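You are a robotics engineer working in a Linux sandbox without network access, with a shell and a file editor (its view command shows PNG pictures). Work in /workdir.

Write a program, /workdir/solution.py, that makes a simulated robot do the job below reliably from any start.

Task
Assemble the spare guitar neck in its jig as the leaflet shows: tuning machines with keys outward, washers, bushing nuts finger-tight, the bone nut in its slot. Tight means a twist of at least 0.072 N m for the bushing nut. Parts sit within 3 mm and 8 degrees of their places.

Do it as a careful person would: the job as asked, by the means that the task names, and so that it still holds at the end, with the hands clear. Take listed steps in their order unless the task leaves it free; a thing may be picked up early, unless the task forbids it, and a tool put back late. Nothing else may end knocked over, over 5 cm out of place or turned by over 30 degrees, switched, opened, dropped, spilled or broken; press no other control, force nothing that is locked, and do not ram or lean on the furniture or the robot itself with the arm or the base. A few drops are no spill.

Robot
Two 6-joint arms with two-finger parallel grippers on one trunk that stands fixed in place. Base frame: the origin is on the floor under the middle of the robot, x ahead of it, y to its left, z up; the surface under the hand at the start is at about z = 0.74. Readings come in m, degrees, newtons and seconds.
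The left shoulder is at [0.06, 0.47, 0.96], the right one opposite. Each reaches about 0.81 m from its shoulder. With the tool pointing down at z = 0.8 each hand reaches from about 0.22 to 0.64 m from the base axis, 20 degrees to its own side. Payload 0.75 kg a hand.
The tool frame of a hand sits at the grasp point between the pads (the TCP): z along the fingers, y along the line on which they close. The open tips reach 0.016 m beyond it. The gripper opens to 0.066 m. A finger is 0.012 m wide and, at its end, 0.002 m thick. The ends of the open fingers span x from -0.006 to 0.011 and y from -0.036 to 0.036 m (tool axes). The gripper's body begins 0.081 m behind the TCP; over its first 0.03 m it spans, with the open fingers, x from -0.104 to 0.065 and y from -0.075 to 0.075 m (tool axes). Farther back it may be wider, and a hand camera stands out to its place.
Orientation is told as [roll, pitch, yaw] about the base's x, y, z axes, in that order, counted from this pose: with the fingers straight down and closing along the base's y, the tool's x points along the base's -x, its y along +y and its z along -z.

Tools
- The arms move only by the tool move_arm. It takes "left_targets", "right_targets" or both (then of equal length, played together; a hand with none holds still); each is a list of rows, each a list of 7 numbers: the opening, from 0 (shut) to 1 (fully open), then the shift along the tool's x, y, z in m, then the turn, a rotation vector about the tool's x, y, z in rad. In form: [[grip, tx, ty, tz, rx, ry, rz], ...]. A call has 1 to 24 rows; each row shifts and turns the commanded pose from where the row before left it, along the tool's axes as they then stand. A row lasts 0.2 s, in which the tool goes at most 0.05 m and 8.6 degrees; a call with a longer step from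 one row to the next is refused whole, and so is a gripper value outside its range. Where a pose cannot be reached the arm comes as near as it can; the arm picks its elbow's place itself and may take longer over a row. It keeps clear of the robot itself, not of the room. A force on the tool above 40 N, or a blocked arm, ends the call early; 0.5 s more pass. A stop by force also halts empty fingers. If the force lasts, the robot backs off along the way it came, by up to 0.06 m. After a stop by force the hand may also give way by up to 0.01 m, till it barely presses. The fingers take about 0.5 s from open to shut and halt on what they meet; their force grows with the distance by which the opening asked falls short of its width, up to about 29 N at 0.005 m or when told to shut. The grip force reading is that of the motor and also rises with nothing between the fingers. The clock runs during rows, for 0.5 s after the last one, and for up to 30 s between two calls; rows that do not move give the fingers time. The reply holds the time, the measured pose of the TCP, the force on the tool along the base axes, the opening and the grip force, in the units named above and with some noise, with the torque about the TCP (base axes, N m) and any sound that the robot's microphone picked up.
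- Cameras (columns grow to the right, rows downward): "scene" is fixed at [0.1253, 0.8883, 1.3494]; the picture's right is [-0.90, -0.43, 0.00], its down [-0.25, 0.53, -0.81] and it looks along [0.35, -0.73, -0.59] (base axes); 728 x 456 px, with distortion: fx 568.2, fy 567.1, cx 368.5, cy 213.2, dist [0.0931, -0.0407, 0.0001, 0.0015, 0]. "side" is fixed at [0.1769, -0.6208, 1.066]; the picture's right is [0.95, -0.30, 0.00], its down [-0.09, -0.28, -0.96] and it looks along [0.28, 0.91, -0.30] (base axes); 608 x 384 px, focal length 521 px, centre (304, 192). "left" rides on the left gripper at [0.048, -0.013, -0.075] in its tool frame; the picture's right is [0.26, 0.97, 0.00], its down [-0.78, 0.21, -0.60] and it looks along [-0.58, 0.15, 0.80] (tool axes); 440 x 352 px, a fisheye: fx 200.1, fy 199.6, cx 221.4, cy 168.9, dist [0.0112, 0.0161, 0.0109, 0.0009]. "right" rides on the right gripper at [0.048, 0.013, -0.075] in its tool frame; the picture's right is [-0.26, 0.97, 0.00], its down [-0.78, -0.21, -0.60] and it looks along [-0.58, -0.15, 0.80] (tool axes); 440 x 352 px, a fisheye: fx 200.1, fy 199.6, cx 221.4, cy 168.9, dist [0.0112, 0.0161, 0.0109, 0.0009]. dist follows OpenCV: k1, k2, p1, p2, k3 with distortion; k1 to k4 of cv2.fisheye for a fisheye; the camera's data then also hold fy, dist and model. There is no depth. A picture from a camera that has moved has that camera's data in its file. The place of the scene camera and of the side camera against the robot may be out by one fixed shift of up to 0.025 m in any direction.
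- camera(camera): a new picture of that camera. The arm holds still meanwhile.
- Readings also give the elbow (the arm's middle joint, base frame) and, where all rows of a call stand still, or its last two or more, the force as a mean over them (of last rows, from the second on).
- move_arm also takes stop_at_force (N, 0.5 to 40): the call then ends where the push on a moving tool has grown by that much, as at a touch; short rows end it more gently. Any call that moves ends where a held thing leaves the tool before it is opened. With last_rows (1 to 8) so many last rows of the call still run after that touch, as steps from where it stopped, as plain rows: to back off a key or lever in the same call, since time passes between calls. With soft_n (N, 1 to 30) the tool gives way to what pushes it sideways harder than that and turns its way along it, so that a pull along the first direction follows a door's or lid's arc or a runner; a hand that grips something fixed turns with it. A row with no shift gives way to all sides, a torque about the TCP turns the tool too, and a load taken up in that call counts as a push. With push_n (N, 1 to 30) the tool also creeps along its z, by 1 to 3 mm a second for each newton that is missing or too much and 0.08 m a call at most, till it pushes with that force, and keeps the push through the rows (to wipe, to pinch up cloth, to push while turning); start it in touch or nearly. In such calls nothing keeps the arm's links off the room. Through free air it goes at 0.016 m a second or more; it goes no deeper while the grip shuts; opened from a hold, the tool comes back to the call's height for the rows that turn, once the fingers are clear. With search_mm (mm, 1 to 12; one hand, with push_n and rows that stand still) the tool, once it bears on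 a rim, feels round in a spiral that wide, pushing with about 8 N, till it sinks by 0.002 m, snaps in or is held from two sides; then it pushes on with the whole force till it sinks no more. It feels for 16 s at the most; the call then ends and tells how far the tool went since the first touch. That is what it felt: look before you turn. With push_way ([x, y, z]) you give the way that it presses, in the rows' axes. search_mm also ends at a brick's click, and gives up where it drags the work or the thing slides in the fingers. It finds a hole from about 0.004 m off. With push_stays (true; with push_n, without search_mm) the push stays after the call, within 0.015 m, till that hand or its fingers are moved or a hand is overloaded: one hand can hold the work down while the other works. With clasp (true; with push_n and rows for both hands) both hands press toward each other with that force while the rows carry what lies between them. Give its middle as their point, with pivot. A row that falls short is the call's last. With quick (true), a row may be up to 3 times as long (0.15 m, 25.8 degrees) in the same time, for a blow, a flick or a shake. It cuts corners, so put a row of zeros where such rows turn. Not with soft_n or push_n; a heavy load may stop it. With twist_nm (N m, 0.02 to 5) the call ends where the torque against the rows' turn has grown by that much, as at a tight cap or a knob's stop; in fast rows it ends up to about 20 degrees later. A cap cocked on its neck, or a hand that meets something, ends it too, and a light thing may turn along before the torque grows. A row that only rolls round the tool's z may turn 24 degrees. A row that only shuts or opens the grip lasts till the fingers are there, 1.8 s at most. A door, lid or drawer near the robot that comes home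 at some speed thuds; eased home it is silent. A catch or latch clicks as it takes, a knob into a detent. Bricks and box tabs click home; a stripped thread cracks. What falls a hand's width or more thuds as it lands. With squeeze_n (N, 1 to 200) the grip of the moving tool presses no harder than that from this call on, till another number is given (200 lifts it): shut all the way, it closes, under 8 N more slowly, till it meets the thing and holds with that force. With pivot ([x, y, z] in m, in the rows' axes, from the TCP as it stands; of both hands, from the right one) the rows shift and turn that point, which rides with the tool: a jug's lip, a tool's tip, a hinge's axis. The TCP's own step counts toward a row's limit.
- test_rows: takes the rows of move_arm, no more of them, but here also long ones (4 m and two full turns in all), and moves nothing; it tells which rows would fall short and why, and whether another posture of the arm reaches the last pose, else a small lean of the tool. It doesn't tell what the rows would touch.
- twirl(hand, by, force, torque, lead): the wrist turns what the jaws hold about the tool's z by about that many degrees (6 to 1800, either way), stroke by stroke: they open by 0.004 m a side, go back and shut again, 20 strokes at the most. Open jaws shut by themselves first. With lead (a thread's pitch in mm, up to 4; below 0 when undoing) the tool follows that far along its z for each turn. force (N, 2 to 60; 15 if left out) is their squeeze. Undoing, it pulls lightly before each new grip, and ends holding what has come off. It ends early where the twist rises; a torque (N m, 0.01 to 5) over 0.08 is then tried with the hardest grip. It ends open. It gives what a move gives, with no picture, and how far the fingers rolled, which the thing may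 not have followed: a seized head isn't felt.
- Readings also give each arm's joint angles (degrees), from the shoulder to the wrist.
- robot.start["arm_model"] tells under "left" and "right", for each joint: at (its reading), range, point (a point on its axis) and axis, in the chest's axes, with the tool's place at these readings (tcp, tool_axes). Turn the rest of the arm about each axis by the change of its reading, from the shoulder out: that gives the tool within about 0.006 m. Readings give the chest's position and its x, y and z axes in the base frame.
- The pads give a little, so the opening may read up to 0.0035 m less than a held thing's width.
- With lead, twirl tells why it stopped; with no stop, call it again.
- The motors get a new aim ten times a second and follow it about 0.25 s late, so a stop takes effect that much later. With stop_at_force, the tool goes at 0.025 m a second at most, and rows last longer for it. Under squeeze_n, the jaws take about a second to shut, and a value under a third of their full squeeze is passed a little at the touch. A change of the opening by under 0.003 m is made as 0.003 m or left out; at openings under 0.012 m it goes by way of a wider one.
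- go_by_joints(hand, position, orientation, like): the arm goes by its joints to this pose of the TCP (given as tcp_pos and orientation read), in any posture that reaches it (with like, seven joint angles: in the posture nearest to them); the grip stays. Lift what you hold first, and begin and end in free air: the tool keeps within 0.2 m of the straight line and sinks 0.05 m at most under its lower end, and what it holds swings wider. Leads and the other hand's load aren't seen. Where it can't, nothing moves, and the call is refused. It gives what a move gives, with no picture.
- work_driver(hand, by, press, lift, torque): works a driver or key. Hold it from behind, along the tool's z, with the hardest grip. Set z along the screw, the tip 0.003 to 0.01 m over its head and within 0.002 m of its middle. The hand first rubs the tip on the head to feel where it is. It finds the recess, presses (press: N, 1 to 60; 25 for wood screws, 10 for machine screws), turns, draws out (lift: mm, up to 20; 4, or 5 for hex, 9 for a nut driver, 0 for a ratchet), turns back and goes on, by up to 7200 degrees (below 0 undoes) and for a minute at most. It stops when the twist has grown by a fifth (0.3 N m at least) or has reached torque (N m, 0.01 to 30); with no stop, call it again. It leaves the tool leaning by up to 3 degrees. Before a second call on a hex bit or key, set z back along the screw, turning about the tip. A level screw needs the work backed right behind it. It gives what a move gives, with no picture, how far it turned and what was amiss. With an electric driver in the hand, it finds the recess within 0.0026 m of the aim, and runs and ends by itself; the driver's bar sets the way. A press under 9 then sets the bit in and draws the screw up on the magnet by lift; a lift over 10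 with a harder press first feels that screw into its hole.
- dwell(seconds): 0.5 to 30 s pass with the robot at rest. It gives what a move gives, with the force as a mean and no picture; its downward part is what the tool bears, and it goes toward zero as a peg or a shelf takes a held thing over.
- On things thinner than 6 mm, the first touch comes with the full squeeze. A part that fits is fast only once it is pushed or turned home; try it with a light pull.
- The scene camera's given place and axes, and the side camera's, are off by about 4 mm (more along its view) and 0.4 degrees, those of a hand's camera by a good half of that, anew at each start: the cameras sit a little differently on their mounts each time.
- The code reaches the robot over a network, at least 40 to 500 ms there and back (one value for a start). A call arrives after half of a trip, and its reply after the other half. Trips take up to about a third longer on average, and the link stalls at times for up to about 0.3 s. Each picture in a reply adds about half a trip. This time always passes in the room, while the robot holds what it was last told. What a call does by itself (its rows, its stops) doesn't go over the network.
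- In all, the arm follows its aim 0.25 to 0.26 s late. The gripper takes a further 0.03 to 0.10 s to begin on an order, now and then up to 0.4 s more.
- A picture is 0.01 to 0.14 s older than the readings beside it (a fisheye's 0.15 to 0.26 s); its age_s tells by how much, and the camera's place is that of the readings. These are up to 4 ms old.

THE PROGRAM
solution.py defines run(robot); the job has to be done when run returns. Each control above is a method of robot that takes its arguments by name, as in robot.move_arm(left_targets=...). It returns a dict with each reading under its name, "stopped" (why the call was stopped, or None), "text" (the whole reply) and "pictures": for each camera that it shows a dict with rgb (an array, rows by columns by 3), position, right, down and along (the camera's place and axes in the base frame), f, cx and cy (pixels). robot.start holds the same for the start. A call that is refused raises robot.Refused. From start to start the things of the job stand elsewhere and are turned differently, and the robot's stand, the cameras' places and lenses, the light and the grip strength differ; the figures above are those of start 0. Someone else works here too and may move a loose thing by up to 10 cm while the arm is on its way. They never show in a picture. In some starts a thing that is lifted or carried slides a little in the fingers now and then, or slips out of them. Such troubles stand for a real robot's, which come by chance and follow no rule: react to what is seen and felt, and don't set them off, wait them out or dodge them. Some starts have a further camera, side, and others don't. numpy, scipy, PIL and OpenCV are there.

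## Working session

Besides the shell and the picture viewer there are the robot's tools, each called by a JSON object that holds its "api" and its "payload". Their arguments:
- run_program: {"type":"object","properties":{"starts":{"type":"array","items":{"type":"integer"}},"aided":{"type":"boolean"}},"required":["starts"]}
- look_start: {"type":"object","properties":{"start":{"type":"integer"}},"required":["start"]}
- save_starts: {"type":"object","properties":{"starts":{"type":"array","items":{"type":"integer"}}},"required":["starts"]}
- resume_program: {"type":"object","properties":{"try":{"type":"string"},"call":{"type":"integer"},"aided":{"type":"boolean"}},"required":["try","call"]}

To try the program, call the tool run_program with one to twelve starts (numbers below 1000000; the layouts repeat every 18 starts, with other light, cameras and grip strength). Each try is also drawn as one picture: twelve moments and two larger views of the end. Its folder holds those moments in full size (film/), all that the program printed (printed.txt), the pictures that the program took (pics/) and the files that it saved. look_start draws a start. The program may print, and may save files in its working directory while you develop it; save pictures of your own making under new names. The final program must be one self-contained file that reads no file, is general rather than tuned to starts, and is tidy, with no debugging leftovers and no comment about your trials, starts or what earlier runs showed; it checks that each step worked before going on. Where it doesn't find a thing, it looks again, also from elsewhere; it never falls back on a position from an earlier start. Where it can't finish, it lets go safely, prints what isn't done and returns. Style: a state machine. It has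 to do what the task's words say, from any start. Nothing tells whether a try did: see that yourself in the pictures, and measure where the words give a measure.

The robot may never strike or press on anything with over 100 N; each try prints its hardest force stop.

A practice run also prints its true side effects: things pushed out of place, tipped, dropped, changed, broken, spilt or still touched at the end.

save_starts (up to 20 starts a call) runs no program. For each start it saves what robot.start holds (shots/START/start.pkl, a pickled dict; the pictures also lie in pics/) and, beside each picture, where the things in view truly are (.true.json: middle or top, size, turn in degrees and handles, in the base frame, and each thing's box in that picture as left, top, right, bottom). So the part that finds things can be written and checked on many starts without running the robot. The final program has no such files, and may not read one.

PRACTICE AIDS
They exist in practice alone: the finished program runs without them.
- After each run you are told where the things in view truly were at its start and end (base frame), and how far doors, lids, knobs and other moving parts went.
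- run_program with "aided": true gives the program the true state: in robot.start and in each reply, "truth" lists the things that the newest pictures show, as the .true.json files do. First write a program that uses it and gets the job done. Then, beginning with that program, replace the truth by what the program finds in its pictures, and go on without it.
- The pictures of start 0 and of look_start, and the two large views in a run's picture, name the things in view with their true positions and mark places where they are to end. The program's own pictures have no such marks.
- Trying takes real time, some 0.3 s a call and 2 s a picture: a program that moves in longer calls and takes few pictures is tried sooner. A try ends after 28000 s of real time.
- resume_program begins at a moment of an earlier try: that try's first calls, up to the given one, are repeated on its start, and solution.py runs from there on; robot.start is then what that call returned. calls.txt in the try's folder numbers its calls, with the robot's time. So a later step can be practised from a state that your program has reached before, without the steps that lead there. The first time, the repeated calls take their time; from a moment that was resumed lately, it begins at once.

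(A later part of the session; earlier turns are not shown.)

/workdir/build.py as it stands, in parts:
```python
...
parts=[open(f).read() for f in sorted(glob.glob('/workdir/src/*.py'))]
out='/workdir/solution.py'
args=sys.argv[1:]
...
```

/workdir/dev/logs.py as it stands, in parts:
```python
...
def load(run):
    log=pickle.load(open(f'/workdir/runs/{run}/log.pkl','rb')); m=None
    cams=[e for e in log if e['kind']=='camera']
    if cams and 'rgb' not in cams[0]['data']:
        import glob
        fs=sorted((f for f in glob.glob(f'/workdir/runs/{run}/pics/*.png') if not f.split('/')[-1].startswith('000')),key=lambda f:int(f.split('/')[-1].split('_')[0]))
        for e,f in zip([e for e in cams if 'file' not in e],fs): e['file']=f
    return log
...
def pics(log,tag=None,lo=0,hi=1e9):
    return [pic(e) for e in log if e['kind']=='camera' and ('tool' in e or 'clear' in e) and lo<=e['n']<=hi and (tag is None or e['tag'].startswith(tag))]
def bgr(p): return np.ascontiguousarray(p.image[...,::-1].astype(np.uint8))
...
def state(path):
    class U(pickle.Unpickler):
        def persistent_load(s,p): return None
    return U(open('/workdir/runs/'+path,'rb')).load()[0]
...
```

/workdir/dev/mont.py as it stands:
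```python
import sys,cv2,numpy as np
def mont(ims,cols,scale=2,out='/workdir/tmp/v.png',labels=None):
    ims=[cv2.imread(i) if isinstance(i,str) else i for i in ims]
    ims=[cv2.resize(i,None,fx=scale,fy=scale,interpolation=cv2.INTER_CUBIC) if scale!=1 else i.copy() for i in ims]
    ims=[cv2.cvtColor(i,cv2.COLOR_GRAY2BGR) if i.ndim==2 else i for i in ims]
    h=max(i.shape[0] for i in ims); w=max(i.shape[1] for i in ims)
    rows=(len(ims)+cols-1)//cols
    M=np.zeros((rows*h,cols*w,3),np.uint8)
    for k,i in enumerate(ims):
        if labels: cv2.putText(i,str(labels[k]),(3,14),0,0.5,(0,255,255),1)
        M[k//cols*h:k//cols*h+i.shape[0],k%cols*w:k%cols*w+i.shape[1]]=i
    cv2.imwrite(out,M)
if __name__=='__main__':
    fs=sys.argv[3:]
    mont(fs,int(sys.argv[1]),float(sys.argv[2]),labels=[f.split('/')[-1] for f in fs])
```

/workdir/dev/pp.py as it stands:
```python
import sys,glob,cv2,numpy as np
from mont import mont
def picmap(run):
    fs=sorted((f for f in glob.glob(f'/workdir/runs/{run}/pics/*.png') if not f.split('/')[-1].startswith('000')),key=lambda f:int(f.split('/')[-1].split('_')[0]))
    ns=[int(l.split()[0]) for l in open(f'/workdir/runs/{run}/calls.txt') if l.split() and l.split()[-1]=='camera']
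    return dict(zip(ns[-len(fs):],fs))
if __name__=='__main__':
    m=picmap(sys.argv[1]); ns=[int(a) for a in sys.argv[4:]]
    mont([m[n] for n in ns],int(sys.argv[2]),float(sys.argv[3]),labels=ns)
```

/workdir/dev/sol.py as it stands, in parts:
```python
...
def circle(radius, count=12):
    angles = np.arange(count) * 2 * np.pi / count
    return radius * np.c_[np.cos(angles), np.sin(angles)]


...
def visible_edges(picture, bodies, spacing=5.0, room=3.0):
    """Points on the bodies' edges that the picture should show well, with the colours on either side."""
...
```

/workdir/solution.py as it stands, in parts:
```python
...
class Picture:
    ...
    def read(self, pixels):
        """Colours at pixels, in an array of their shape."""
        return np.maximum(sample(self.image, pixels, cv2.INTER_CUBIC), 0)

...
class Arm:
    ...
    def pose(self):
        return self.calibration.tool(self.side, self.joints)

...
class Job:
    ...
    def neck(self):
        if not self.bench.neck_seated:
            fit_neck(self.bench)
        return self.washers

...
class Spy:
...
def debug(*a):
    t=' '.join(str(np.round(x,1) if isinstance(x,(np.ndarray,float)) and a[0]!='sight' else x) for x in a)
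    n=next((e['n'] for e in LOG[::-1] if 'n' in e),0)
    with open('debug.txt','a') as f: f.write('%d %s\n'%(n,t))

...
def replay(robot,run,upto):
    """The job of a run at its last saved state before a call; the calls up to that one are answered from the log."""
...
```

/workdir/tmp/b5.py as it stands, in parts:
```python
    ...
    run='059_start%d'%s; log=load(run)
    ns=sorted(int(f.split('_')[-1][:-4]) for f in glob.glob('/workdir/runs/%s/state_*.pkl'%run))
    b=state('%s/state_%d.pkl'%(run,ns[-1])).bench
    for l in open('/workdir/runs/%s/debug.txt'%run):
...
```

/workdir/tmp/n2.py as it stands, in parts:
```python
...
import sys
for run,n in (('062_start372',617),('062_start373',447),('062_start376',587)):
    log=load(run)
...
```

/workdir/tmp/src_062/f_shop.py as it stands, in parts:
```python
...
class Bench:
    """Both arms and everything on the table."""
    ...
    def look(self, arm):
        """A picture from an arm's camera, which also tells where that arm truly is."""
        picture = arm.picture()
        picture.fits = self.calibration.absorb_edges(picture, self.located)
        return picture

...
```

```bash
cd /workdir && for s in 361 364 365 366 368 369 371 374 377; do echo "=== $s"; grep -E "^[0-9]+ (neck|TROUBLE neck)" runs/062_start$s/debug.txt | cut -c1-110 | sed 's/  */ /g'; done
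```

```text
=== 361
450 neck [116.3 -0.4 -9.2] [ 0. -0.1 -0.1] [ 96 100 68 95 68 97]
463 neck [115.1 2.2 -4.7] [0.5 1.5 0. ] [ 98 101 0 1 19 100]
469 neck [114.8 1. 34.4] [ 0.4 -1.5 -0.1] [ 84 104 61 86 7 72]
476 neck [-2.5 0.8 39.9] [ 2.2 1.1 -0.3] [ 55 101 111 160 58 102]
482 neck [-0.4 0.3 35.2] [1.7 0.2 0.1] [ 59 102 44 81 0 1]
488 neck [-0.8 0.4 17.1] [1.3 0.2 0.3] [ 84 96 124 150 27 62]
494 neck [-1.1 -0.8 8.8] [1. 0.4 0.3] [ 82 94 42 62 114 150]
500 neck [2.1 1.3 7.5] [0.2 0. 0.1] [ 92 103 101 160 0 1]
506 neck [ 1. -0.8 9.4] [-0.3 -0.3 0. ] [ 84 95 50 64 111 159]
512 neck [0.4 0.6 3.6] [0.4 0.1 0.1] [ 89 100 113 154 32 62]
519 neck [-0.4 1.4 1.3] [ 0.6 -0.1 0.1] [ 91 104 39 58 119 146]
528 neck [ 0.1 -0.1 1.3] [ 0.2 0.1 -0.1] [ 55 82 122 149 41 55]
538 neck heights [0.9 1.4]
=== 364
414 neck [115.7 0. -9.1] [ 0. 0. -0.2] [ 95 100 64 97 71 102]
433 neck [117.2 1. 0.5] [-0.1 0.4 0. ] [ 98 104 0 1 14 96]
439 neck [114.8 0.9 38.2] [-0.2 -0. -0. ] [ 93 105 61 88 14 72]
446 neck [-2.3 1.1 40. ] [ 1.6 0.9 -0. ] [ 56 96 110 155 56 98]
452 neck [-1.5 2.6 30.2] [2.2 0.5 0.2] [ 52 92 46 74 54 165]
458 neck [-4.8 -1.5 41.8] [ 1. 0.8 -0.3] [ 57 100 125 159 0 1]
464 neck [-2. -0.1 32.9] [ 1.7 0.3 -0. ] [ 50 93 61 93 58 163]
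470 neck [-3.4 0.8 43. ] [ 0.8 0.6 -0.1] [ 66 85 121 159 0 1]
476 neck [ 1.1 0.1 34.2] [ 1.8 -0.1 0.2] [ 66 85 56 85 124 161]
482 neck [-0.2 -0.2 19.2] [1.6 0.2 0.1] [ 79 87 118 148 30 67]
489 neck [-1. 1.4 6.4] [1.7 0.4 0.1] [ 93 104 47 61 124 153]
495 neck [0.6 0.7 6.8] [-0.1 0.1 0.1] [ 89 99 106 158 0 1]
501 neck [0.1 0.4 1.6] [ 0.8 -0.4 -0.3] [ 87 97 48 63 125 148]
510 neck [0.5 0.1 1.2] [ 0.3 0.5 -0.1] [ 47 61 132 153 45 61]
520 neck heights [1.1 2.3]
520 TROUBLE neck Trouble('the neck is not down in the jig')
529 neck [-0. 0.1 0.3] [ 0.1 0.5 -0.2] [ 58 72 45 57 126 147]
543 neck [0. 0.1 3.1] [ 0.6 0.3 -0.1] [ 85 95 132 154 46 62]
549 neck [0.2 0.6 3. ] [ 1.1 0.1 -0.1] [ 87 99 43 61 132 157]
555 neck [0.1 0.2 1.5] [ 0.6 0.2 -0.1] [ 91 101 129 154 47 58]
564 neck [0.3 0.9 1.1] [0.3 0. 0. ] [ 55 66 46 61 131 149]
573 neck heights [0.9 1.7]
=== 365
455 neck [116. -0.1 -9.5] [ 0.1 0.1 -0.1] [110 112 63 99 71 98]
468 neck [115.8 1.1 -0.3] [-0.1 1.3 -0. ] [102 106 0 1 17 96]
474 neck [117.1 0.7 39.5] [ 0.1 -0.7 0. ] [ 94 111 70 87 9 75]
481 neck [-1.1 1.7 40.6] [ 1.5 0.9 -0.1] [100 109 122 160 49 101]
487 neck [-1.3 1.1 32.2] [ 1.6 0.8 -0. ] [ 99 103 46 77 0 1]
493 neck [-0.5 1.2 41. ] [1.6 0.4 0. ] [ 94 104 116 158 33 98]
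499 neck [-0.5 1.8 34.4] [1.6 0.4 0.1] [ 96 104 47 88 0 1]
505 neck [-0.8 -0.8 42.9] [ 1.5 0.1 -0.2] [100 110 114 159 33 98]
511 neck [ 1.6 1.6 32.6] [ 2. -0.7 0.4] [ 88 96 52 81 77 162]
517 neck [-2. -1.7 48.3] [ 1. 0.7 -0.4] [ 96 106 120 150 0 1]
524 neck [-0. -1.7 37.1] [1.3 0.2 0.1] [ 94 104 55 84 0 1]
530 neck [-1. 1. 17.6] [ 1.8 0.1 -0.1] [ 83 88 126 148 29 62]
536 neck [1.5 0.5 9.9] [ 1.2 -0.3 0.1] [ 99 109 50 74 0 1]
542 neck [-1.2 0.8 4.8] [0.1 0.4 0.1] [ 99 109 124 153 44 58]
548 neck [0.5 0.4 3.7] [ 0.3 -0.3 0. ] [101 111 48 61 117 148]
554 neck [-0.7 0.1 5. ] [ 0.3 0.5 -0.1] [104 114 118 154 37 57]
560 neck [-1.8 -1.1 6.2] [-0.1 0.8 -0.1] [100 110 42 59 112 156]
567 neck [-0.4 -0.6 5.9] [ 0.1 0.5 -0.2] [106 114 123 149 43 56]
576 neck [0. 0.3 0.5] [0.1 0. 0.2] [ 73 119 40 56 115 145]
587 neck heights [0.7 0.7]
=== 366
340 neck [115.8 -0.1 -9.1] [ 0.1 -0. -0.1] [ 95 102 61 95 76 100]
353 neck [115.7 1.5 -3.2] [ 0.3 0.6 -0. ] [85 93 0 1 15 94]
360 neck [116.9 0.3 43.2] [-0.3 0.4 0. ] [84 98 70 88 48 72]
366 neck [-1. 2.6 37.9] [1.9 0.4 0.2] [ 85 98 115 152 54 101]
372 neck [-0.6 0.9 32.8] [1.7 0.2 0. ] [ 81 97 57 86 116 163]
378 neck [-2. 0.5 16.3] [2.1 0.7 0. ] [ 50 89 127 160 50 82]
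384 neck [-1.7 1.4 6.1] [1.2 0.6 0.2] [ 77 86 40 60 125 154]
390 neck [0.4 1. 5.7] [ 0. 0.1 -0.3] [ 83 98 108 156 8 64]
396 neck [0. 0.1 2.9] [ 1. -0.4 -0.3] [ 89 100 46 63 125 153]
403 neck [ 0. -0.1 1.9] [0.8 0.2 0.1] [ 91 103 132 149 42 59]
412 neck [0.2 1.3 0.8] [ 0. -0.3 -0.1] [ 55 68 49 60 115 143]
422 neck heights [0.8 0.7]
=== 368
451 neck [116.1 -0.1 -9.4] [ 0.1 0. -0.1] [105 109 62 95 74 97]
464 neck [117.1 -1.8 -5.8] [ 0.5 0.1 -0.1] [ 95 102 0 1 25 100]
470 neck [116.2 2.9 42. ] [-0. 0.5 -0.1] [ 91 107 72 85 20 59]
477 neck [-0.8 2.6 40.6] [1.7 0.9 0. ] [ 74 85 130 159 56 96]
483 neck [ 0.7 1.8 31.4] [2.2 0.5 0.2] [47 93 46 70 0 1]
489 neck [-4.3 0.6 40.4] [ 1.2 0.1 -0.4] [ 78 95 139 155 55 98]
495 neck [-1.4 0.2 32.5] [ 1.7 0.2 -0.1] [ 54 71 56 87 135 166]
501 neck [-1.1 1.7 19.6] [ 1.8 0.2 -0.1] [ 70 76 130 144 33 74]
507 neck [-2.5 1.1 6.8] [ 1.3 0.4 -0.1] [ 96 109 48 76 131 156]
513 neck [0.5 0.3 3.6] [ 0.7 0. -0.1] [ 94 103 111 151 46 63]
520 neck [0.4 0.9 1.8] [ 0.7 -0.5 -0.1] [ 86 102 51 63 132 147]
529 neck [0.7 0.9 2. ] [ 0.4 0.5 -0.1] [ 52 79 130 151 23 60]
539 neck heights [1.9 3.7]
539 TROUBLE neck Trouble('the neck is not down in the jig')
548 neck [-0.1 0.8 0.5] [ 0.2 0.6 -0.2] [ 54 73 44 56 125 146]
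561 neck [0.4 0.2 2.7] [ 0.8 0.1 -0.1] [ 88 104 0 1 50 62]
567 neck [-0.3 1. 1.8] [0.6 0.1 0.2] [ 96 107 44 57 139 152]
577 neck [ 1. -0.8 2.6] [-0. 0.3 0.1] [ 50 109 110 151 19 62]
586 neck heights [2.1 1. ]
=== 369
550 neck [115.5 0.1 -9.1] [ 0. 0. -0.2] [ 95 102 62 99 69 100]
563 neck [115.7 1.5 -4.3] [-0.3 0.4 -0.3] [ 96 103 0 1 49 95]
569 neck [111.9 1.2 31.5] [ 0.4 1.1 -0.4] [ 92 103 66 92 43 82]
575 neck [-0.1 1.9 35.9] [0.9 0.1 0.2] [ 88 101 110 155 49 73]
582 neck [-1.7 1.7 34.8] [1.5 0.4 0.2] [83 92 53 92 0 1]
588 neck [-4.7 1.3 37.3] [ 1.6 0.3 -0.1] [ 78 84 125 169 0 1]
594 neck [ 0. 2.4 32.6] [1.5 0.5 0.5] [ 85 98 46 74 129 162]
600 neck [-3.1 1.4 40.1] [1.5 0.2 0. ] [ 68 79 111 152 0 1]
602 TROUBLE neck Stopped('stopped in row 6 (left hand): the held thing left the tool; the commanded pose is no
675 neck [ 11.8 10.9 -17.6] [ 0.4 -6.7 0.6] [ 0 1 33 55 0 1]
680 neck [ 9.6 7.6 -7.4] [-0.1 -7.7 0.5] [39 98 39 93 0 1]
680 TROUBLE neck Trouble('the neck is not where it should be')
752 neck [0.1 0.1 1.7] [-0. -2.5 0.1] [ 89 102 40 56 126 138]
765 neck [-1.1 1.2 4. ] [-0. 0.3 -0.2] [ 87 100 0 1 43 56]
771 neck [-0.4 1.3 5.3] [-0.4 0.3 0.1] [ 94 102 41 59 122 149]
778 neck [-0.4 1.3 5.8] [-0.3 1. 0.1] [ 89 104 112 151 25 58]
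784 neck [-0. 1.1 1.1] [0.3 0.2 0.1] [ 99 110 41 56 126 145]
793 neck [0.5 1.4 2.2] [ 0.4 0.1 -0.1] [ 62 91 131 151 0 1]
803 neck heights [2. 1.9]
=== 371
388 neck [115.8 -0.2 -9.2] [ 0. -0. -0.2] [ 92 97 67 97 75 100]
401 neck [117.9 1.4 3. ] [-0. -0.3 0.1] [89 97 0 1 63 98]
408 neck [112.4 0.1 34.3] [ 0.4 0.4 -0.7] [85 98 58 85 25 77]
414 neck [-1.4 2.2 38.3] [1.9 0.5 0.1] [ 84 101 124 151 58 95]
420 neck [-2. 1.4 30.3] [2. 0.9 0.3] [ 73 101 55 82 139 165]
426 neck [-3.7 -0.5 42.6] [ 1.1 0.4 -0.2] [ 84 99 117 162 24 102]
432 neck [-1.1 -0.2 34.4] [ 1.7 -0.3 -0.2] [ 81 99 56 88 139 164]
438 neck [-0.6 0. 19.6] [ 1.9 -0.1 -0.1] [ 48 91 129 146 7 68]
444 neck [-1.5 0.6 5.6] [1.4 0.5 0.2] [ 84 93 46 61 130 158]
451 neck [ 1.8 -1.3 7.2] [-0.3 0.3 0.2] [ 82 98 98 159 24 64]
457 neck [-0.8 1.4 6.5] [-0.1 -0.3 -0.1] [ 79 101 46 59 129 153]
463 neck [-0.9 0.1 5.3] [-0. 0.4 0.1] [ 83 101 132 154 42 57]
469 neck [-0.4 -1. 8. ] [ 0.1 -0.1 -0.1] [ 90 106 46 59 119 159]
475 neck [-1.1 -0.4 5.6] [-0.1 0.4 -0.1] [ 90 99 129 153 41 58]
484 neck [0.6 1. 0.4] [ 0.1 -0.2 -0. ] [ 43 101 49 62 131 147]
494 neck heights [0.5 1. ]
=== 374
349 neck [115.7 0.1 -9. ] [-0. -0.1 -0.1] [93 96 50 96 71 98]
362 neck [109.1 -1.2 -7.2] [ 0. 0.4 -0.6] [ 92 97 0 1 17 100]
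369 neck [111.9 3.1 35.1] [ 0.1 0.8 -0.4] [79 96 56 84 13 76]
375 neck [-1.3 1.7 39.4] [ 1.9 1.1 -0.1] [ 81 97 122 161 59 95]
381 neck [ 0.4 1.1 33.3] [1.8 0.4 0.1] [76 95 49 73 0 1]
387 neck [-0.4 -0.1 17.3] [ 2.1 0.1 -0.1] [ 49 91 108 148 0 1]
393 neck [-1.7 0.8 6.6] [1.5 0.3 0.1] [ 82 93 42 65 115 156]
399 neck [-0. -0.1 1. ] [ 0.8 -0. -0.1] [66 75 0 1 45 58]
408 neck [0.2 0.2 0.4] [ 0. -0. -0.1] [ 69 82 40 60 129 144]
419 neck heights [0.4 0.8]
=== 377
328 neck [115.7 0.2 -9.1] [-0. -0.1 -0.2] [ 94 99 69 100 67 97]
341 neck [115.7 2.8 -4.5] [0.1 0.5 0.1] [ 94 100 68 100 61 99]
347 neck [113.4 1. 37.5] [ 0.3 0.8 -0.3] [ 89 101 61 88 2 74]
354 neck [-0.9 0.2 40.3] [1.7 0.5 0. ] [ 77 87 136 161 56 101]
360 neck [-2.1 1.8 32.3] [1.9 0.4 0.2] [ 75 88 58 94 145 168]
366 neck [-0.4 0. 42.7] [1.2 0.8 0.5] [ 75 93 120 155 0 1]
372 neck [-2.1 -1.1 34.9] [ 1.5 -0.2 -0.3] [ 58 69 62 99 153 165]
378 neck [-1.9 0.8 43.7] [ 1.3 0.3 -0. ] [ 78 91 121 164 60 99]
384 neck [ 0. 0.3 32.8] [ 2. -0.1 -0.2] [ 82 98 49 81 141 161]
390 neck [-0.7 -0.4 20.5] [ 1.4 -0. -0.1] [ 67 85 134 154 0 1]
397 neck [-0.5 -0.1 9.7] [1.4 0.1 0. ] [93 98 43 61 0 1]
403 neck [-0.6 0.4 3.9] [0.2 0.2 0.1] [ 89 100 130 153 44 58]
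409 neck [-0. 1.4 5.9] [-0.4 -0.1 0.2] [ 88 104 44 59 129 151]
415 neck [-0.3 0.6 4.2] [-0.1 0.3 0.2] [ 88 101 0 1 44 60]
421 neck [-2.2 0.5 5.6] [-0.5 0.1 -0. ] [ 83 103 39 59 131 154]
427 neck [-0.2 -0.3 3.1] [0.1 0.8 0.2] [ 93 104 129 153 42 58]
436 neck [0. 0.3 0.1] [ 0. -0.1 0. ] [ 46 64 44 57 124 139]
447 neck heights [0.3 0.6]
```

```bash
cd /workdir && cat dev/logs.py | head -80; grep -n -A62 "^def align" src/b_kit.py
```

```text
import pickle,sys,numpy as np,cv2
sys.path.insert(0,'/workdir/dev')
from sol import *
from mont import mont
np.set_printoptions(precision=2,suppress=True,linewidth=200)
from pp import picmap
def load(run):
    log=pickle.load(open(f'/workdir/runs/{run}/log.pkl','rb')); m=None
    cams=[e for e in log if e['kind']=='camera']
    if cams and 'rgb' not in cams[0]['data']:
        import glob
        fs=sorted((f for f in glob.glob(f'/workdir/runs/{run}/pics/*.png') if not f.split('/')[-1].startswith('000')),key=lambda f:int(f.split('/')[-1].split('_')[0]))
        for e,f in zip([e for e in cams if 'file' not in e],fs): e['file']=f
    return log
def pic(e):
    d=e['data'] if 'rgb' in e['data'] else dict(e['data'],rgb=cv2.imread(e['file'])[...,::-1])
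    p=Picture(d); p.pose=e['pose']
    if 'clear' in e: p.clear=np.unpackbits(e['clear'])[:p.clear.size].reshape(p.clear.shape)>0
    else: hide_fingers(p,e['tool'],e['opening'])
    p.e=e; p.tag=e['tag']; p.side=e['side']; p.n=e['n']; p.joints=e['joints']; p.opening=e['opening']; return p
def pics(log,tag=None,lo=0,hi=1e9):
    return [pic(e) for e in log if e['kind']=='camera' and ('tool' in e or 'clear' in e) and lo<=e['n']<=hi and (tag is None or e['tag'].startswith(tag))]
def bgr(p): return np.ascontiguousarray(p.image[...,::-1].astype(np.uint8))
def crop(p,point,half=40,scale=6,marks=(),color=(0,0,255)):
    c=p.project(np.array(point,float)); M=np.array([[scale,0,scale*(half-c[0])],[0,scale,scale*(half-c[1])]])
    im=cv2.warpAffine(bgr(p),M,(int(2*half*scale),)*2,flags=cv2.INTER_CUBIC)
    for poly in marks:
        q=(p.project(np.array(poly,float))-c+half)*scale
        cv2.polylines(im,[np.rint(q*16).astype(np.int32)],False,color,1,cv2.LINE_AA,4)
    return im
def ortho(p,x0,x1,y0,y1,z,res=0.5):
    g=np.stack(np.meshgrid(np.arange(x0,x1,res),np.arange(y0,y1,res),[z],indexing='ij'),-1)[:,:,0]
    return np.clip(p.read(p.project(g))[...,::-1],0,255).astype(np.uint8).copy()
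def true_world(log):
    """function that takes a truth entry to its pose in the world"""
    t=[t for t in log[0]['reply']['truth'] if t['name']=='guitar neck'][0]
    o=np.array(t['centre'])*1000-[115.9,240.25,35]; o[2]=740
    return lambda t: upright(*(np.array(t['centre'])*1000-o),t['yaw'])
def patch(p,T,x0,x1,y0,y1,z,res=0.2):
    g=np.stack(np.meshgrid(np.arange(x0,x1,res),np.arange(y0,y1,res),[z],indexing='ij'),-1)[:,:,0]
    return np.clip(p.read(p.project(carry(T,g)))[...,::-1],0,255).astype(np.uint8).copy()
import sol as _sol
def state(path):
    class U(pickle.Unpickler):
        def persistent_load(s,p): return None
    return U(open('/workdir/runs/'+path,'rb')).load()[0]
def overlay(p,outline,pose,half=50,scale=4,centre=(0,0,0)):
    pts,ways,w=outline.seen_from(carry(inverse(pose),p.eye))
    return crop(p,carry(pose,centre),half,scale,[carry(pose,[a-.5*b,a+.5*b]) for a,b in zip(pts,ways)])
203:def align(picture, bodies, covariance):
204-    """Move the camera and the bodies, whose steps have this covariance, till their edges lie on the picture's.
205-
206-    Returns the steps, the information that the picture gave on them and the share of each body's edges that fit.
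207-    """
208-    starts = [picture.pose] + [body.pose for body in bodies]
209-    prior = np.linalg.inv(covariance + 1e-12 * np.eye(len(covariance)))
210-    steps, reach, rounds = np.zeros(len(prior)), None, 0
211-    while rounds < 2:
212-        points, owner, pixels, normals, before, after = visible_edges(picture, bodies)
213-        if len(points) < 12:
214-            return steps, 0 * prior, [(0, 0)] * len(bodies)
215-        slope = picture.gradient(points, normals)
216-        jacobian = np.hstack([-slope, -np.cross(points - picture.eye, slope)]
217-                             + [np.c_[slope, np.cross(points - body.pose[:3, 3], slope)] * (owner == index)[:, None]
218-                                for index, body in enumerate(bodies)])
219-        spread = np.percentile(np.sqrt(((jacobian @ covariance) * jacobian).sum(1)), 90)
220-        reach = np.clip(round(3 * spread), 3, 30) if reach is None else max(round(0.6 * reach), 3)
221-        rounds += reach == 3
222-        found, trust = match_edges(picture, pixels, normals, before, after, reach)
223-        change = np.zeros(len(prior))
224-        for scale in np.geomspace(reach, max(0.5, reach / 6), 8):
225-            weights = trust / (1 + ((found - jacobian @ change) / scale) ** 2) ** 2 / scale ** 2
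226-            information = jacobian.T @ (jacobian * weights[:, None])
227-            change = np.linalg.solve(information + prior, jacobian.T @ (weights * found) - prior @ steps)
228-        steps = steps + change
229-        for index, thing in enumerate([picture] + bodies):
230-            thing.pose = nudge(starts[index], steps[6 * index:6 * index + 6])
231-    fits = (trust > 0) & (np.abs(found - jacobian @ change) < 0.8)
232-    return steps, information, [(fits[owner == index].sum(), (owner == index).sum()) for index in range(len(bodies))]
233-
234-
235-def likeness_map(pictures, points, material):
236-    """How much the pictures show a material's colour at these points."""
237-    sums, weights = 0.3 * 0.02, 0.02
238-    for picture in pictures:
239-        pixels = picture.project(points)
240-        weight = picture.view_of(points) if picture.fisheye else picture.shows(pixels)
241-        sums = sums + weight * np.exp(-0.25 * colour_distance(picture.balance(picture.read(pixels)), COLOURS[material]))
242-        weights = weights + weight
243-    return (sums / weights).astype(np.float32)
244-
245-
246-def table_grid(area, cell):
247-    return np.stack(np.meshgrid(np.arange(area[0], area[1], cell), np.arange(area[2], area[3], cell), [0.0],
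248-                                indexing='ij'), -1)[:, :, 0]
249-
250-
251-def search_body(pictures, body, level, area, yaws, taken=(), cell=4.0):
252-    """Slide and turn the colours of a body's top faces over the pictures, past the places that other bodies take.
253-
254-    Returns the score and the pose of the best place.
255-    """
256-    grid = table_grid(area, cell)
257-    solids = sorted((prism for prism in body.prisms if prism.host is None and prism.edges), key=lambda prism: prism.top)
258-    free = surface(grid, taken) == 0
259-    layers = [likeness_map(pictures, grid, 'table')]
260-    layers += [likeness_map(pictures, grid + (level + prism.top) * Z, prism.material) * free for prism in solids]
261-    corners = np.concatenate([prism.upper for prism in solids])
262-    middle = (corners.min(0) + corners.max(0)) / 2 * [1, 1, 0]
263-
264-    def best_place(yaw):
265-        pose = turn(Z, yaw) @ shift(*-middle)
```

```bash
cd /workdir && cat > tmp/n5.py <<'E'
from logs import *
import sys
ims=[]; labels=[]
for run,ns in (('062_start373',(512,514,517)),('062_start376',(529,540)),('062_start365',(487,))):
    log=load(run)
    import glob
    st=max(k for k in (int(f.split('_')[-1][:-4]) for f in glob.glob('/workdir/runs/'+run+'/state_*.pkl')) if k<=ns[0])
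    job=state(run+'/state_%d.pkl'%st); b=job.bench
    for n in ns:
        P=pics(log,lo=n,hi=n)
        if not P: print('no',n); continue
        p=P[0]; im=bgr(p).copy()
        prev=[e for e in log if e.get('n',1e9)<n and e['kind']!='camera' and e.get('side')=='right'][-1]
        print(run,n,p.e['data'].get('age_s'),'clock',prev['clock'],p.e['clock'],np.array(prev['reply']['right_joint angles']),np.array(p.e['reply']['right_joint angles']))
        points,owner,pixels,normals,before,after=visible_edges(p,[b.jig,b.board,b.rest])
        im=cv2.resize(im,None,fx=1.5,fy=1.5,interpolation=cv2.INTER_CUBIC)
        for q in pixels: cv2.circle(im,tuple(np.rint((q+.5)*1.5-.5).astype(int).tolist()),1,(0,0,255),-1)
        cv2.putText(im,run[-3:]+' %d'%n,(5,20),0,.6,(0,255,255),2); ims.append(im[:400])
while len(ims)%2: ims.append(0*ims[0])
cv2.imwrite('/workdir/tmp/v.png',np.vstack([np.hstack(ims[i:i+2]) for i in range(0,len(ims),2)]))
E
dev/py tmp/n5.py
```

```text
Traceback (most recent call last):
  File "/workdir/tmp/n5.py", line 14, in <module>
    print(run,n,p.e['data'].get('age_s'),'clock',prev['clock'],p.e['clock'],np.array(prev['reply']['right_joint angles']),np.array(p.e['reply']['right_joint angles']))
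                                                                                                                                   ~~~~~~~~~~~~^^^^^^^^^^^^^^^^^^^^^^
KeyError: 'right_joint angles'
```

View /workdir/tmp/v.png

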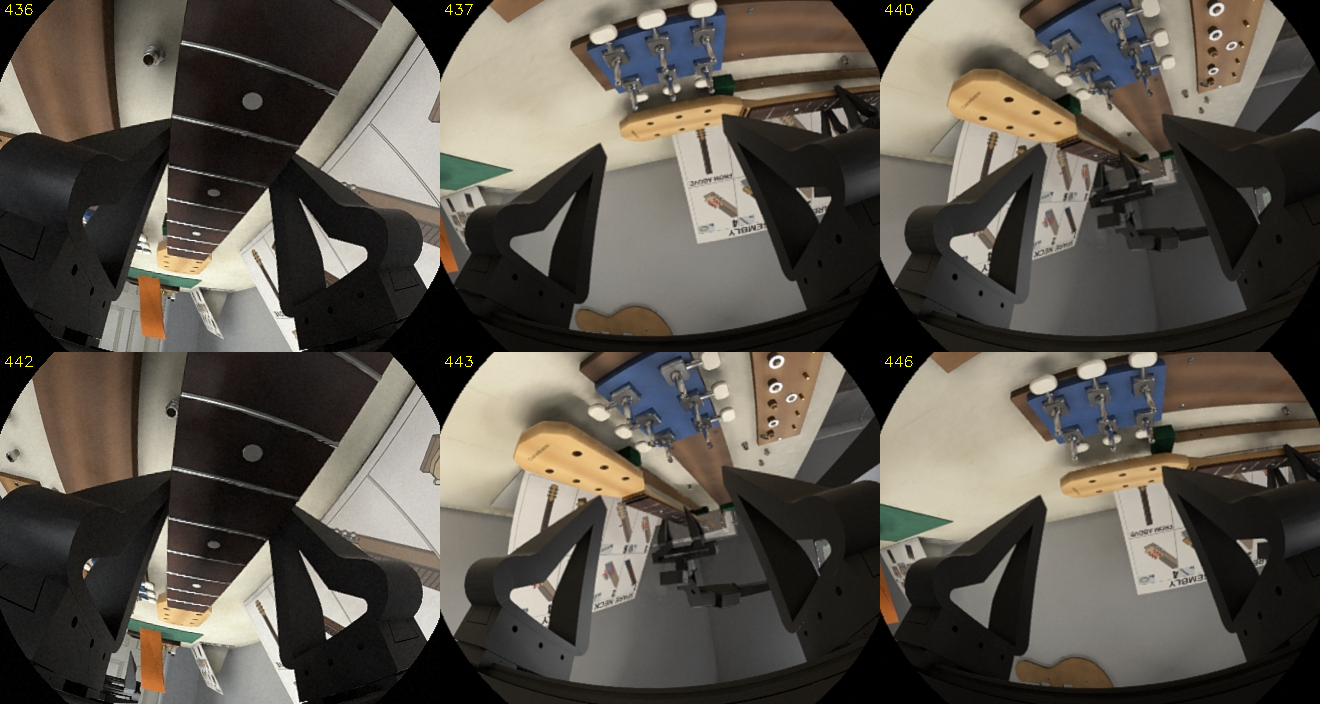

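```bash
cd /workdir && sed -i "s/,np.array(prev\['reply'\]\['right_joint angles'\]),np.array(p.e\['reply'\]\['right_joint angles'\]))/,np.array(prev['reply']['right_joint angles']),list(p.e['reply'].keys()))/" tmp/n5.py && dev/py tmp/n5.py
```

```text
062_start373 512 0.239 clock 925.3 925.3 [ 22.9  22.1   0.  105.9  56.3  39.4 -96.5] ['stopped', 'taken']
062_start373 514 0.232 clock 925.3 925.3 [ 22.9  22.1   0.  105.9  56.3  39.4 -96.5] ['stopped', 'taken']
062_start373 517 0.246 clock 934.2 934.2 [ 58.5  21.5   0.  107.  -59.2  43.   98.2] ['stopped', 'taken']
062_start376 529 0.213 clock 870.2 870.2 [ 21.7  21.8   0.  106.2  58.5  39.5 -97.6] ['stopped', 'taken']
062_start376 540 0.241 clock 888.7 888.7 [ 21.7  21.9   0.  106.   58.5  39.6 -97.3] ['stopped', 'taken']
062_start365 487 0.19 clock 819.2 819.2 [ 63.6  16.8   0.  114.4 -53.4  44.4 107.7] ['stopped', 'taken']
```

View /workdir/tmp/v.png

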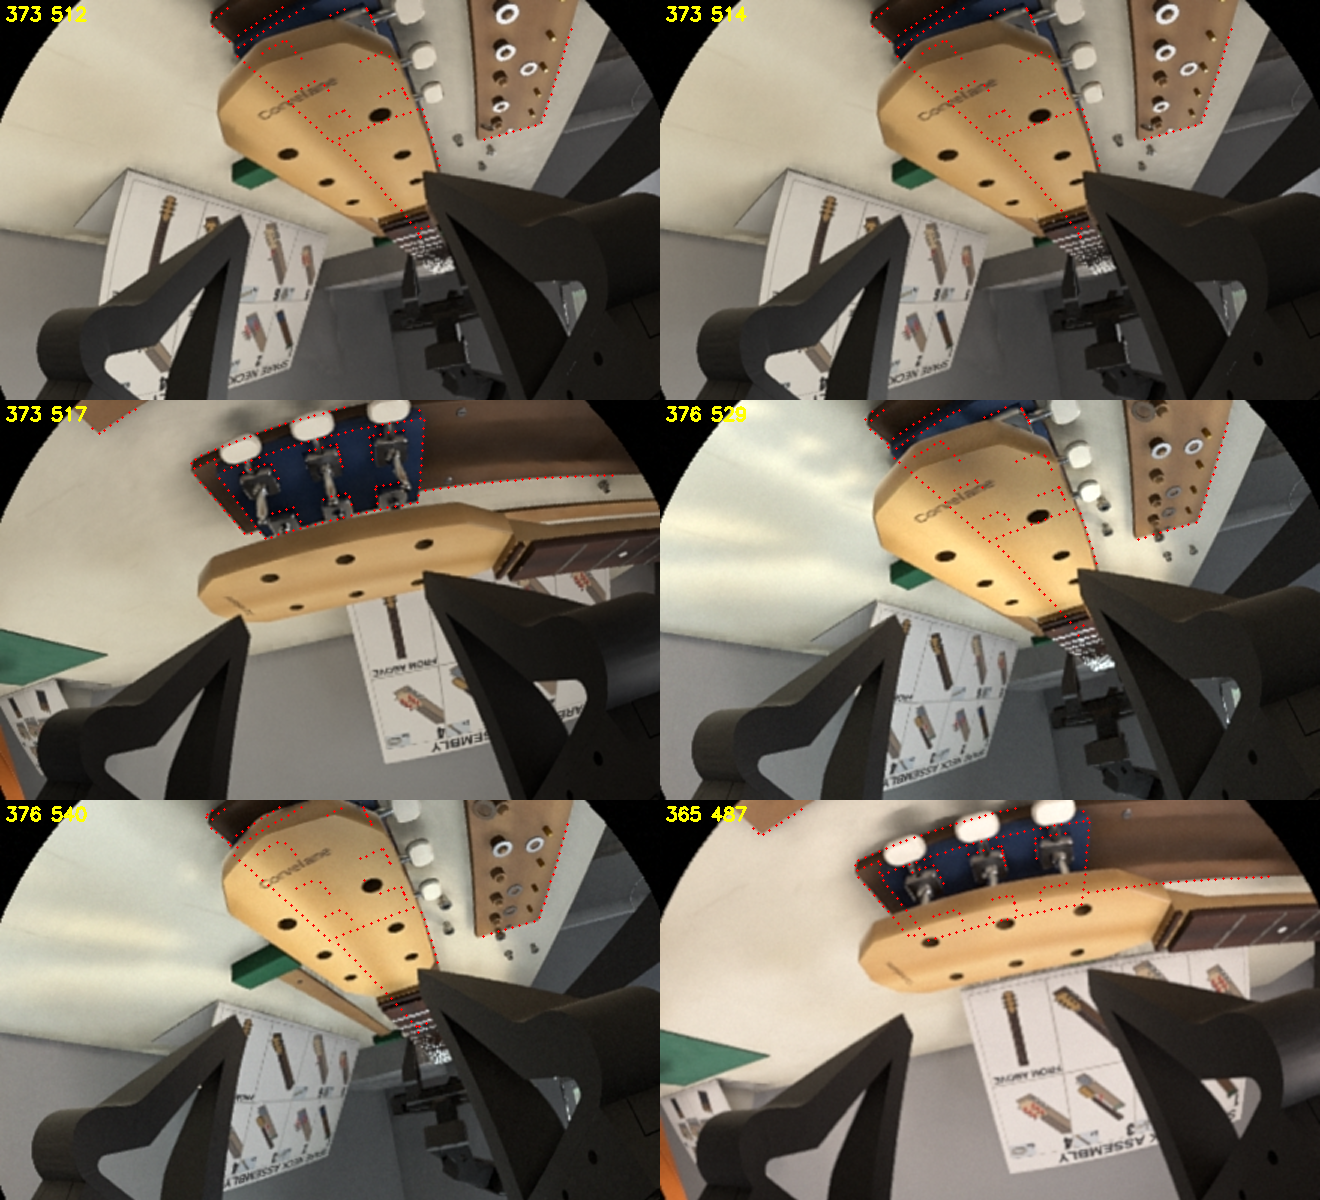

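```bash
cd /workdir && sed -n 1,202p src/b_kit.py
```

```text
# ---------------------------------------------------------------- the kit's shapes

COLOURS = {name: np.log(np.array(rgb) + 8.0) for name, rgb in dict(
    table=(215, 205, 180), jig=(135, 90, 60), board=(180, 120, 65), plate=(58, 84, 138), maple=(238, 192, 118),
    rosewood=(78, 52, 46), felt=(36, 92, 52), plank=(125, 85, 45)).items()}

POSTS = [(x, y) for x in (23.0, -23.0) for y in (40.0, 0.0, -40.0)]
PLATE_TOP, POCKET_FLOOR, POCKET_HALF = 22.0, 19.4, 10.3
BOARD_TOP, PEG_SHOULDER, PEDESTAL = 7.7, 16.0, 15.3
REST_TOP = 22.0
HEAD_THICKNESS = 12.8
NECK_SEATED = shift(z=31.0)
SLOT, SLOT_FLOOR, LIP_TOP, FRETBOARD_TOP = (95.0, 100.3), 18.7, 21.9, 23.5


def pocket_pose(post):
    return upright(*post, POCKET_FLOOR, 0 if post[0] > 0 else 180)


def rectangle(x0, x1, y0, y1):
    return np.array([[x0, y0], [x1, y0], [x1, y1], [x0, y1]], float)


def circle(radius, count=12):
    angles = np.arange(count) * 2 * np.pi / count
    return radius * np.c_[np.cos(angles), np.sin(angles)]


class Prism:
    """An upright convex prism; a pit is one that is cut into the top of its host."""

    def __init__(self, outline, bottom, top, material=None, edges='', host=None):
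        self.outline, self.bottom, self.top = np.asarray(outline, float), bottom, top
        self.material, self.host = material, host
        sides = np.roll(self.outline, -1, 0) - self.outline
        walls = np.c_[sides[:, 1], -sides[:, 0], np.zeros(len(sides))] / norm(sides)[:, None]
        self.normals = np.r_[[Z, -Z], walls]
        self.levels = np.r_[top, -bottom, (walls[:, :2] * self.outline).sum(1)]
        self.upper, self.lower = (np.c_[self.outline, np.full(len(sides), level)] for level in (top, bottom))
        pairs = {'t': (self.upper, np.roll(self.upper, -1, 0)), 'b': (self.lower, np.roll(self.lower, -1, 0)),
                 'v': (self.lower, self.upper)}
        self.edges = [edge for kind in edges for edge in zip(*pairs[kind])]

    def crossing(self, eye, rays):
        """Distances at which each ray (a column) enters behind each face (a row), and those at which it leaves."""
        slope = self.normals @ rays.T + 1e-12
        distance = (self.levels - self.normals @ eye)[:, None] / slope
        return np.where(slope < 0, distance, -np.inf), np.where(slope >= 0, distance, np.inf)

    def distance(self, points):
        """How far these points lie outside, taken face by face."""
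        return (self.normals @ points.T - self.levels[:, None]).max(0)


class Body:
    """A rigid thing made of prisms, with points strewn along the edges by which it is tracked.

    Its details are not tracked: they are obstacles and, if their material is named, surfaces that parts may lie on.
    """

    def __init__(self, prisms, details=(), screws=()):
        self.prisms, self.screws, self.pose = prisms, screws, np.eye(4)
        self.solids = [prism for prism in prisms if prism.host is None] + list(details)
        self.corners = np.concatenate([np.r_[prism.lower, prism.upper] for prism in self.solids])
        self.lows = np.array([prism.lower.min(0) for prism in self.solids])
        self.highs = np.array([prism.upper.max(0) for prism in self.solids])
        self.radius = norm(self.corners).max()
        points, ways = [np.zeros((0, 3))], [np.zeros((0, 3))]
        for start, end in (edge for prism in prisms for edge in prism.edges):
            count = int(np.ceil(norm(end - start)))
            points.append(start + (end - start) * (np.arange(count)[:, None] + 0.5) / count)
            ways.append(np.tile((end - start) / count, (count, 1)))
        self.points, self.ways = np.concatenate(points), np.concatenate(ways)


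def make_jig():
    plate = Prism(rectangle(-40, 40, -62, 62), 10, PLATE_TOP, 'plate', 'tbv')
    pocket = rectangle(-POCKET_HALF, POCKET_HALF, -POCKET_HALF, POCKET_HALF)
    return Body([Prism(rectangle(-42, 42, -79.8, 582.2), 0, 10, 'jig', 'tbv'), plate,
                 Prism(rectangle(-40, 40, 511, 560.5), 10, 29.4, 'felt', 'tbv'),
                 Prism(rectangle(-40, -32.7, 511, 560.5), 29.4, 42.6, 'jig', 'tbv'),
                 Prism(rectangle(32.7, 40, 511, 560.5), 29.4, 42.6, 'jig', 'tbv')]
                + [Prism(pocket + post, POCKET_FLOOR, PLATE_TOP, 'plate', 'tb', plate) for post in POSTS],
                [Prism(rectangle(-41, 41, -79, 581), 10, 12, 'jig'), Prism(rectangle(-39, 39, 512, 560), 29, 31, 'felt')],
                [(x, y) for x in (-33, 33) for y in (90.2, 430.5)])


def make_board():
    """The parts board with its brass pins, its stepped pegs and the bone nut's pedestal."""
    rows = np.arange(-75, 106, 36)
    return Body([Prism(rectangle(-40, 40, -145, 145), 0, BOARD_TOP, 'board', 'tbv')],
                [Prism(circle(radius, 8) + (x, y), BOARD_TOP, top) for y in rows
                 for x, radius, top in ((-20, 2.3, 16), (20, 5.5, PEG_SHOULDER), (20, 3.3, 21))]
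                + [Prism(rectangle(-9, 9, -118, -108), BOARD_TOP, 15)], [(0, -138.2), (0, 138.2)])


def make_neck():
    """The neck's origin lies under the headstock, in the middle of its six holes."""
    half = [(25.5, -83.4), (38.2, -66.2), (38.8, -15), (37.3, 57.8), (21.8, 89.8)]
    head = Prism([(0, -90.2)] + half + [(-x, y) for x, y in half[::-1]], 0, HEAD_THICKNESS, 'maple', 'tb')
    fretboard = [(21, SLOT[1]), (27.7, 570.7), (-27.7, 570.7), (-21, SLOT[1])]
    shaft = [(21, 89.8)] + fretboard[1:3] + [(-21, 89.8)]
    return Body([head, Prism(fretboard, SLOT_FLOOR, FRETBOARD_TOP, 'rosewood', 't'), Prism(shaft, 6, SLOT_FLOOR, 'maple'),
                 Prism(rectangle(-21, 21, 91.5, SLOT[0]), SLOT_FLOOR, LIP_TOP, 'rosewood')])


def make_rest():
    return Body([Prism(rectangle(-33, 33, 60, 87), 0, REST_TOP, 'felt'),
                 Prism(rectangle(-33, 33, 510, 540), 0, REST_TOP, 'felt'),
                 Prism(rectangle(-21, 21, 85, 515), 0, 6, 'plank')])


def clearance(points, room, bodies, floor=-np.inf):
    """How much more room than they need the points have, up to 10 mm, from what of the bodies rises above a floor."""
    least, middle, margin = 10.0, points.mean(0), 10 + np.max(room)
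    radius = norm(points - middle).max() + margin
    for body in bodies:
        if norm(body.pose[:3, 3] - middle) < radius + body.radius:
            local, up = carry(inverse(body.pose), points), body.pose[2]
            near = ((body.highs > local.min(0) - margin) & (body.lows < local.max(0) + margin)).all(1)
            near &= np.maximum(body.lows * up[:3], body.highs * up[:3]).sum(1) + up[3] > floor
            for prism in itertools.compress(body.solids, near):
                least = min(least, (prism.distance(local) - room).min())
    return least


def trace(bodies, eye, rays):
    """Number of the face that each ray meets (0 for the table), its colour and its distance."""
    distance = np.where(rays[:, 2] < -1e-3, eye[2] / np.maximum(-rays[:, 2], 1e-3), np.inf)
    face, colour = np.zeros(len(rays), int), np.tile(COLOURS['table'], (len(rays), 1))
    numbers = {}
    for body in bodies:
        local_eye, local_rays = carry(inverse(body.pose), eye), rays @ body.pose[:3, :3]
        for prism in body.prisms:
            numbers[prism] = number = 32 * (len(numbers) + 1)
            if prism.host is None:
                entries, exits = prism.crossing(local_eye, local_rays)
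                near = entries.max(0)
                met = (near < exits.min(0)) & (near > 0) & (near < distance)
                entry = entries[:, met].argmax(0)
                distance[met], face[met] = near[met], number + entry
                colour[met] = COLOURS[prism.material] - 0.45 * (entry[:, None] > 0)
            else:
                over = np.flatnonzero(face == numbers[prism.host])
                entries, exits = prism.crossing(local_eye, local_rays[over])
                met = (entries.max(0) < exits.min(0)) & (entries.argmax(0) == 0)
                way_out = exits[:, met].argmin(0)
                face[over[met]] = number + way_out
                colour[over[met]] = COLOURS[prism.material] - 0.2 - 0.6 * (way_out[:, None] > 1)
    return face, colour, distance


def visible_edges(picture, bodies, spacing=5.0, room=3.0):
    """Points on the bodies' edges that the picture should show well, with the colours on either side."""
    points = np.concatenate([carry(body.pose, body.points) for body in bodies])
    ways = np.concatenate([body.ways @ body.pose[:3, :3].T for body in bodies])
    owner = np.concatenate([np.full(len(body.points), index) for index, body in enumerate(bodies)])
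    pixels = picture.project(points)
    along = picture.project(points + ways) - pixels
    length = norm(along) + 1e-9
    chosen = np.diff(np.floor(np.cumsum(np.minimum(length, spacing)) / spacing), prepend=-1) > 0
    chosen &= picture.shows(pixels, 5)
    points, owner, pixels = points[chosen], owner[chosen], pixels[chosen]
    normals = along[chosen, ::-1] / length[chosen, None] * [-1, 1]
    across = np.array([-room, -room / 2, -0.15, 0.15, room / 2, room])
    rays = picture.rays(pixels[:, None] + across[:, None] * normals[:, None]).reshape(-1, 3)
    face, colour, distance = trace(bodies, picture.eye, rays)
    face, colour, distance = face.reshape(-1, 6), colour.reshape(-1, 6, 3), distance.reshape(-1, 6)
    good = (face[:, :3] == face[:, 2:3]).all(1) & (face[:, 3:] == face[:, 3:4]).all(1) & (face[:, 2] != face[:, 3])
    good &= np.abs(colour[:, 1] - colour[:, 4]).max(1) > 0.1
    good &= np.abs(distance[:, 2:4].min(1) - norm(points - picture.eye)) < 5
    return points[good], owner[good], pixels[good], normals[good], colour[good, 1], colour[good, 4]


def match_edges(picture, pixels, normals, before, after, reach):
    """How far along its normal each edge is found, and how much that is to be trusted."""
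    across = np.arange(-reach - 3, reach + 3.01, 0.5)
    line = pixels[:, None] + across[:, None] * normals[:, None]
    sideways = 1.5 * (normals[:, ::-1] * [1, -1])[:, None]
    profile = (picture.read(line - sideways) + picture.read(line) + picture.read(line + sideways)) / 3
    logs = picture.balance(profile)

    def mean(values, offsets):
        return sum(values[:, 6 + offset:len(across) - 6 + offset] for offset in offsets) / len(offsets)

    first, second = mean(logs, (-5, -4, -3)), mean(logs, (3, 4, 5))
    likeness = np.exp(-0.25 * (colour_distance(first, before[:, None]) + colour_distance(second, after[:, None])))
    change = (after - before)[:, None]
    likeness *= np.clip(((second - first) * change).sum(2) / (change ** 2).sum(2) / 0.6, 0, 1)
    way = np.exp(after) - np.exp(before)
    slope = ((mean(profile, (1, 2)) - mean(profile, (-2, -1))) * (way / norm(way)[:, None])[:, None]).sum(2)
    inner, places = slope[:, 1:-1], across[7:-7]
    peaks = (inner > slope[:, :-2]) & (inner >= slope[:, 2:]) & (inner > 4)
    score = peaks * likeness[:, 1:-1] * np.sqrt(np.maximum(inner, 0)) * np.exp(-0.5 * (places / (0.8 * reach)) ** 2)
    best, rows = score.argmax(1) + 1, np.arange(len(pixels))
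    trust = np.minimum(1, 2 * likeness[rows, best]) * np.clip(slope[rows, best] / 25, 0.1, 1)
    trust *= (score.max(1) > 0) & (likeness[rows, best] > 0.12)
    return across[6] + 0.5 * summit(slope, best), trust
```

```bash
cd /workdir && cat > dev/offline.py <<'E'
"""Replays a logged run offline with the code that it ran (its solution.py)."""
import sys,types,pickle,glob,os,numpy as np,cv2
class End(BaseException): pass
def boot(run,upto,source=None):
    d='/workdir/runs/'+run
    m=types.ModuleType('sol'); sys.modules['sol']=m
    os.makedirs('/workdir/tmp/off',exist_ok=True); os.chdir('/workdir/tmp/off')
    exec(compile(open(source or d+'/solution.py').read(),'sol','exec'),m.__dict__)
    m._register=lambda:None; m.milestone=lambda job:None
    class Fake:
        start={}; Refused=type('Refused',(Exception,),{})
        def __getattr__(s,n):
            def f(**k): raise End
            return f
    robot=m.Spy(Fake())
    return m,robot
def at(m,robot,run,first,upto):
    job=m.replay(robot,run,first); robot.upto=upto; return job
E
cat > tmp/n6.py <<'E'
import sys,copy,pickle; sys.path.insert(0,'/workdir/dev')
from offline import *
out=[]
for s in sys.argv[1:]:
    run='062_start'+s
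    lines=[l.split() for l in open('/workdir/runs/'+run+'/debug.txt')]
    ns=[int(l[0]) for l in lines if l[1]=='neck']
    m,robot=boot(run,0)
    m.debug=lambda *a:None
    job=at(m,robot,run,ns[0]-7,ns[-1])
    real=m.sight_neck; look=m.Bench.look; cur=[None]
    def look2(self,arm):
        p=look(self,arm)
        if cur[0] is not None: cur[0]['pics'].append((robot.n,p.side,p.joints,p.opening,robot.old[robot.n]['file'],robot.old[robot.n]['data'],np.packbits(p.clear)))
        return p
    m.Bench.look=look2
    def sn(bench,spread):
        arm=bench.left
        cur[0]=dict(run=run,spread=spread,expected=arm.load_pose if arm.load is bench.neck else bench.neck.pose,held=arm.load is bench.neck,pics=[],
                    cal={k:copy.deepcopy(v) for k,v in bench.calibration.__dict__.items() if k!='bodies'},poses=[b.pose.copy() for b in bench.bodies],located=[bench.bodies.index(b) for b in bench.located])
        try: real(bench,spread)
        finally: cur[0]['result']=bench.neck.pose.copy(); out.append(cur[0]); cur[0]=None
    m.sight_neck=sn
    try: job.run()
    except End: pass
    except AssertionError as e: print('diverged',e)
    print(run,len(out),robot.n,ns[-1])
pickle.dump(out,open('/workdir/tmp/sights_%s.pkl'%sys.argv[1],'wb'))
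E
cat dev/py; (time dev/py tmp/n6.py 361 364 365 366 368 369) 2>&1 | tail -12 & dev/py tmp/n6.py 371 372 373 374 376 377 | tail; wait; grep -n "self.bodies\b" src/f_shop.py | head -3
```

```text
#!/bin/bash
PYTHONPATH=/workdir/dev:$PYTHONPATH exec python3 "$@"
062_start371 15 494 494
062_start372 18 616 616
In state neck: stopped in row 2 (left hand): the force on the tool passed its limit at 40 N (the readings are from after the stop); the commanded pose is now the measured one
In state neck: the neck is not where it should be
062_start373 42 651 651
062_start374 51 419 419
In state neck: the neck is not where it should be
In state neck: stopped in row 3 (left hand): the force on the tool passed its limit at 40 N (the readings are from after the stop); the commanded pose is now the measured one
062_start376 78 733 733
062_start377 95 447 447
062_start364 31 573 573
062_start365 50 587 587
062_start366 61 422 422
In state neck: the neck is not down in the jig
062_start368 77 586 586
In state neck: stopped in row 6 (left hand): the held thing left the tool; the commanded pose is now the measured one
In state neck: the neck is not where it should be
062_start369 92 803 803

real	2m1.555s
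user	1m59.456s
sys	0m0.862s
14:        self.jig, self.board, self.neck, self.rest = self.bodies = [make_jig(), make_board(), make_neck(), make_rest()]
15:        self.robot, self.calibration = robot, Calibration(robot.start, self.bodies)
79:        obstacles = [thing for thing in self.bodies + self.parts if thing not in spared]
```

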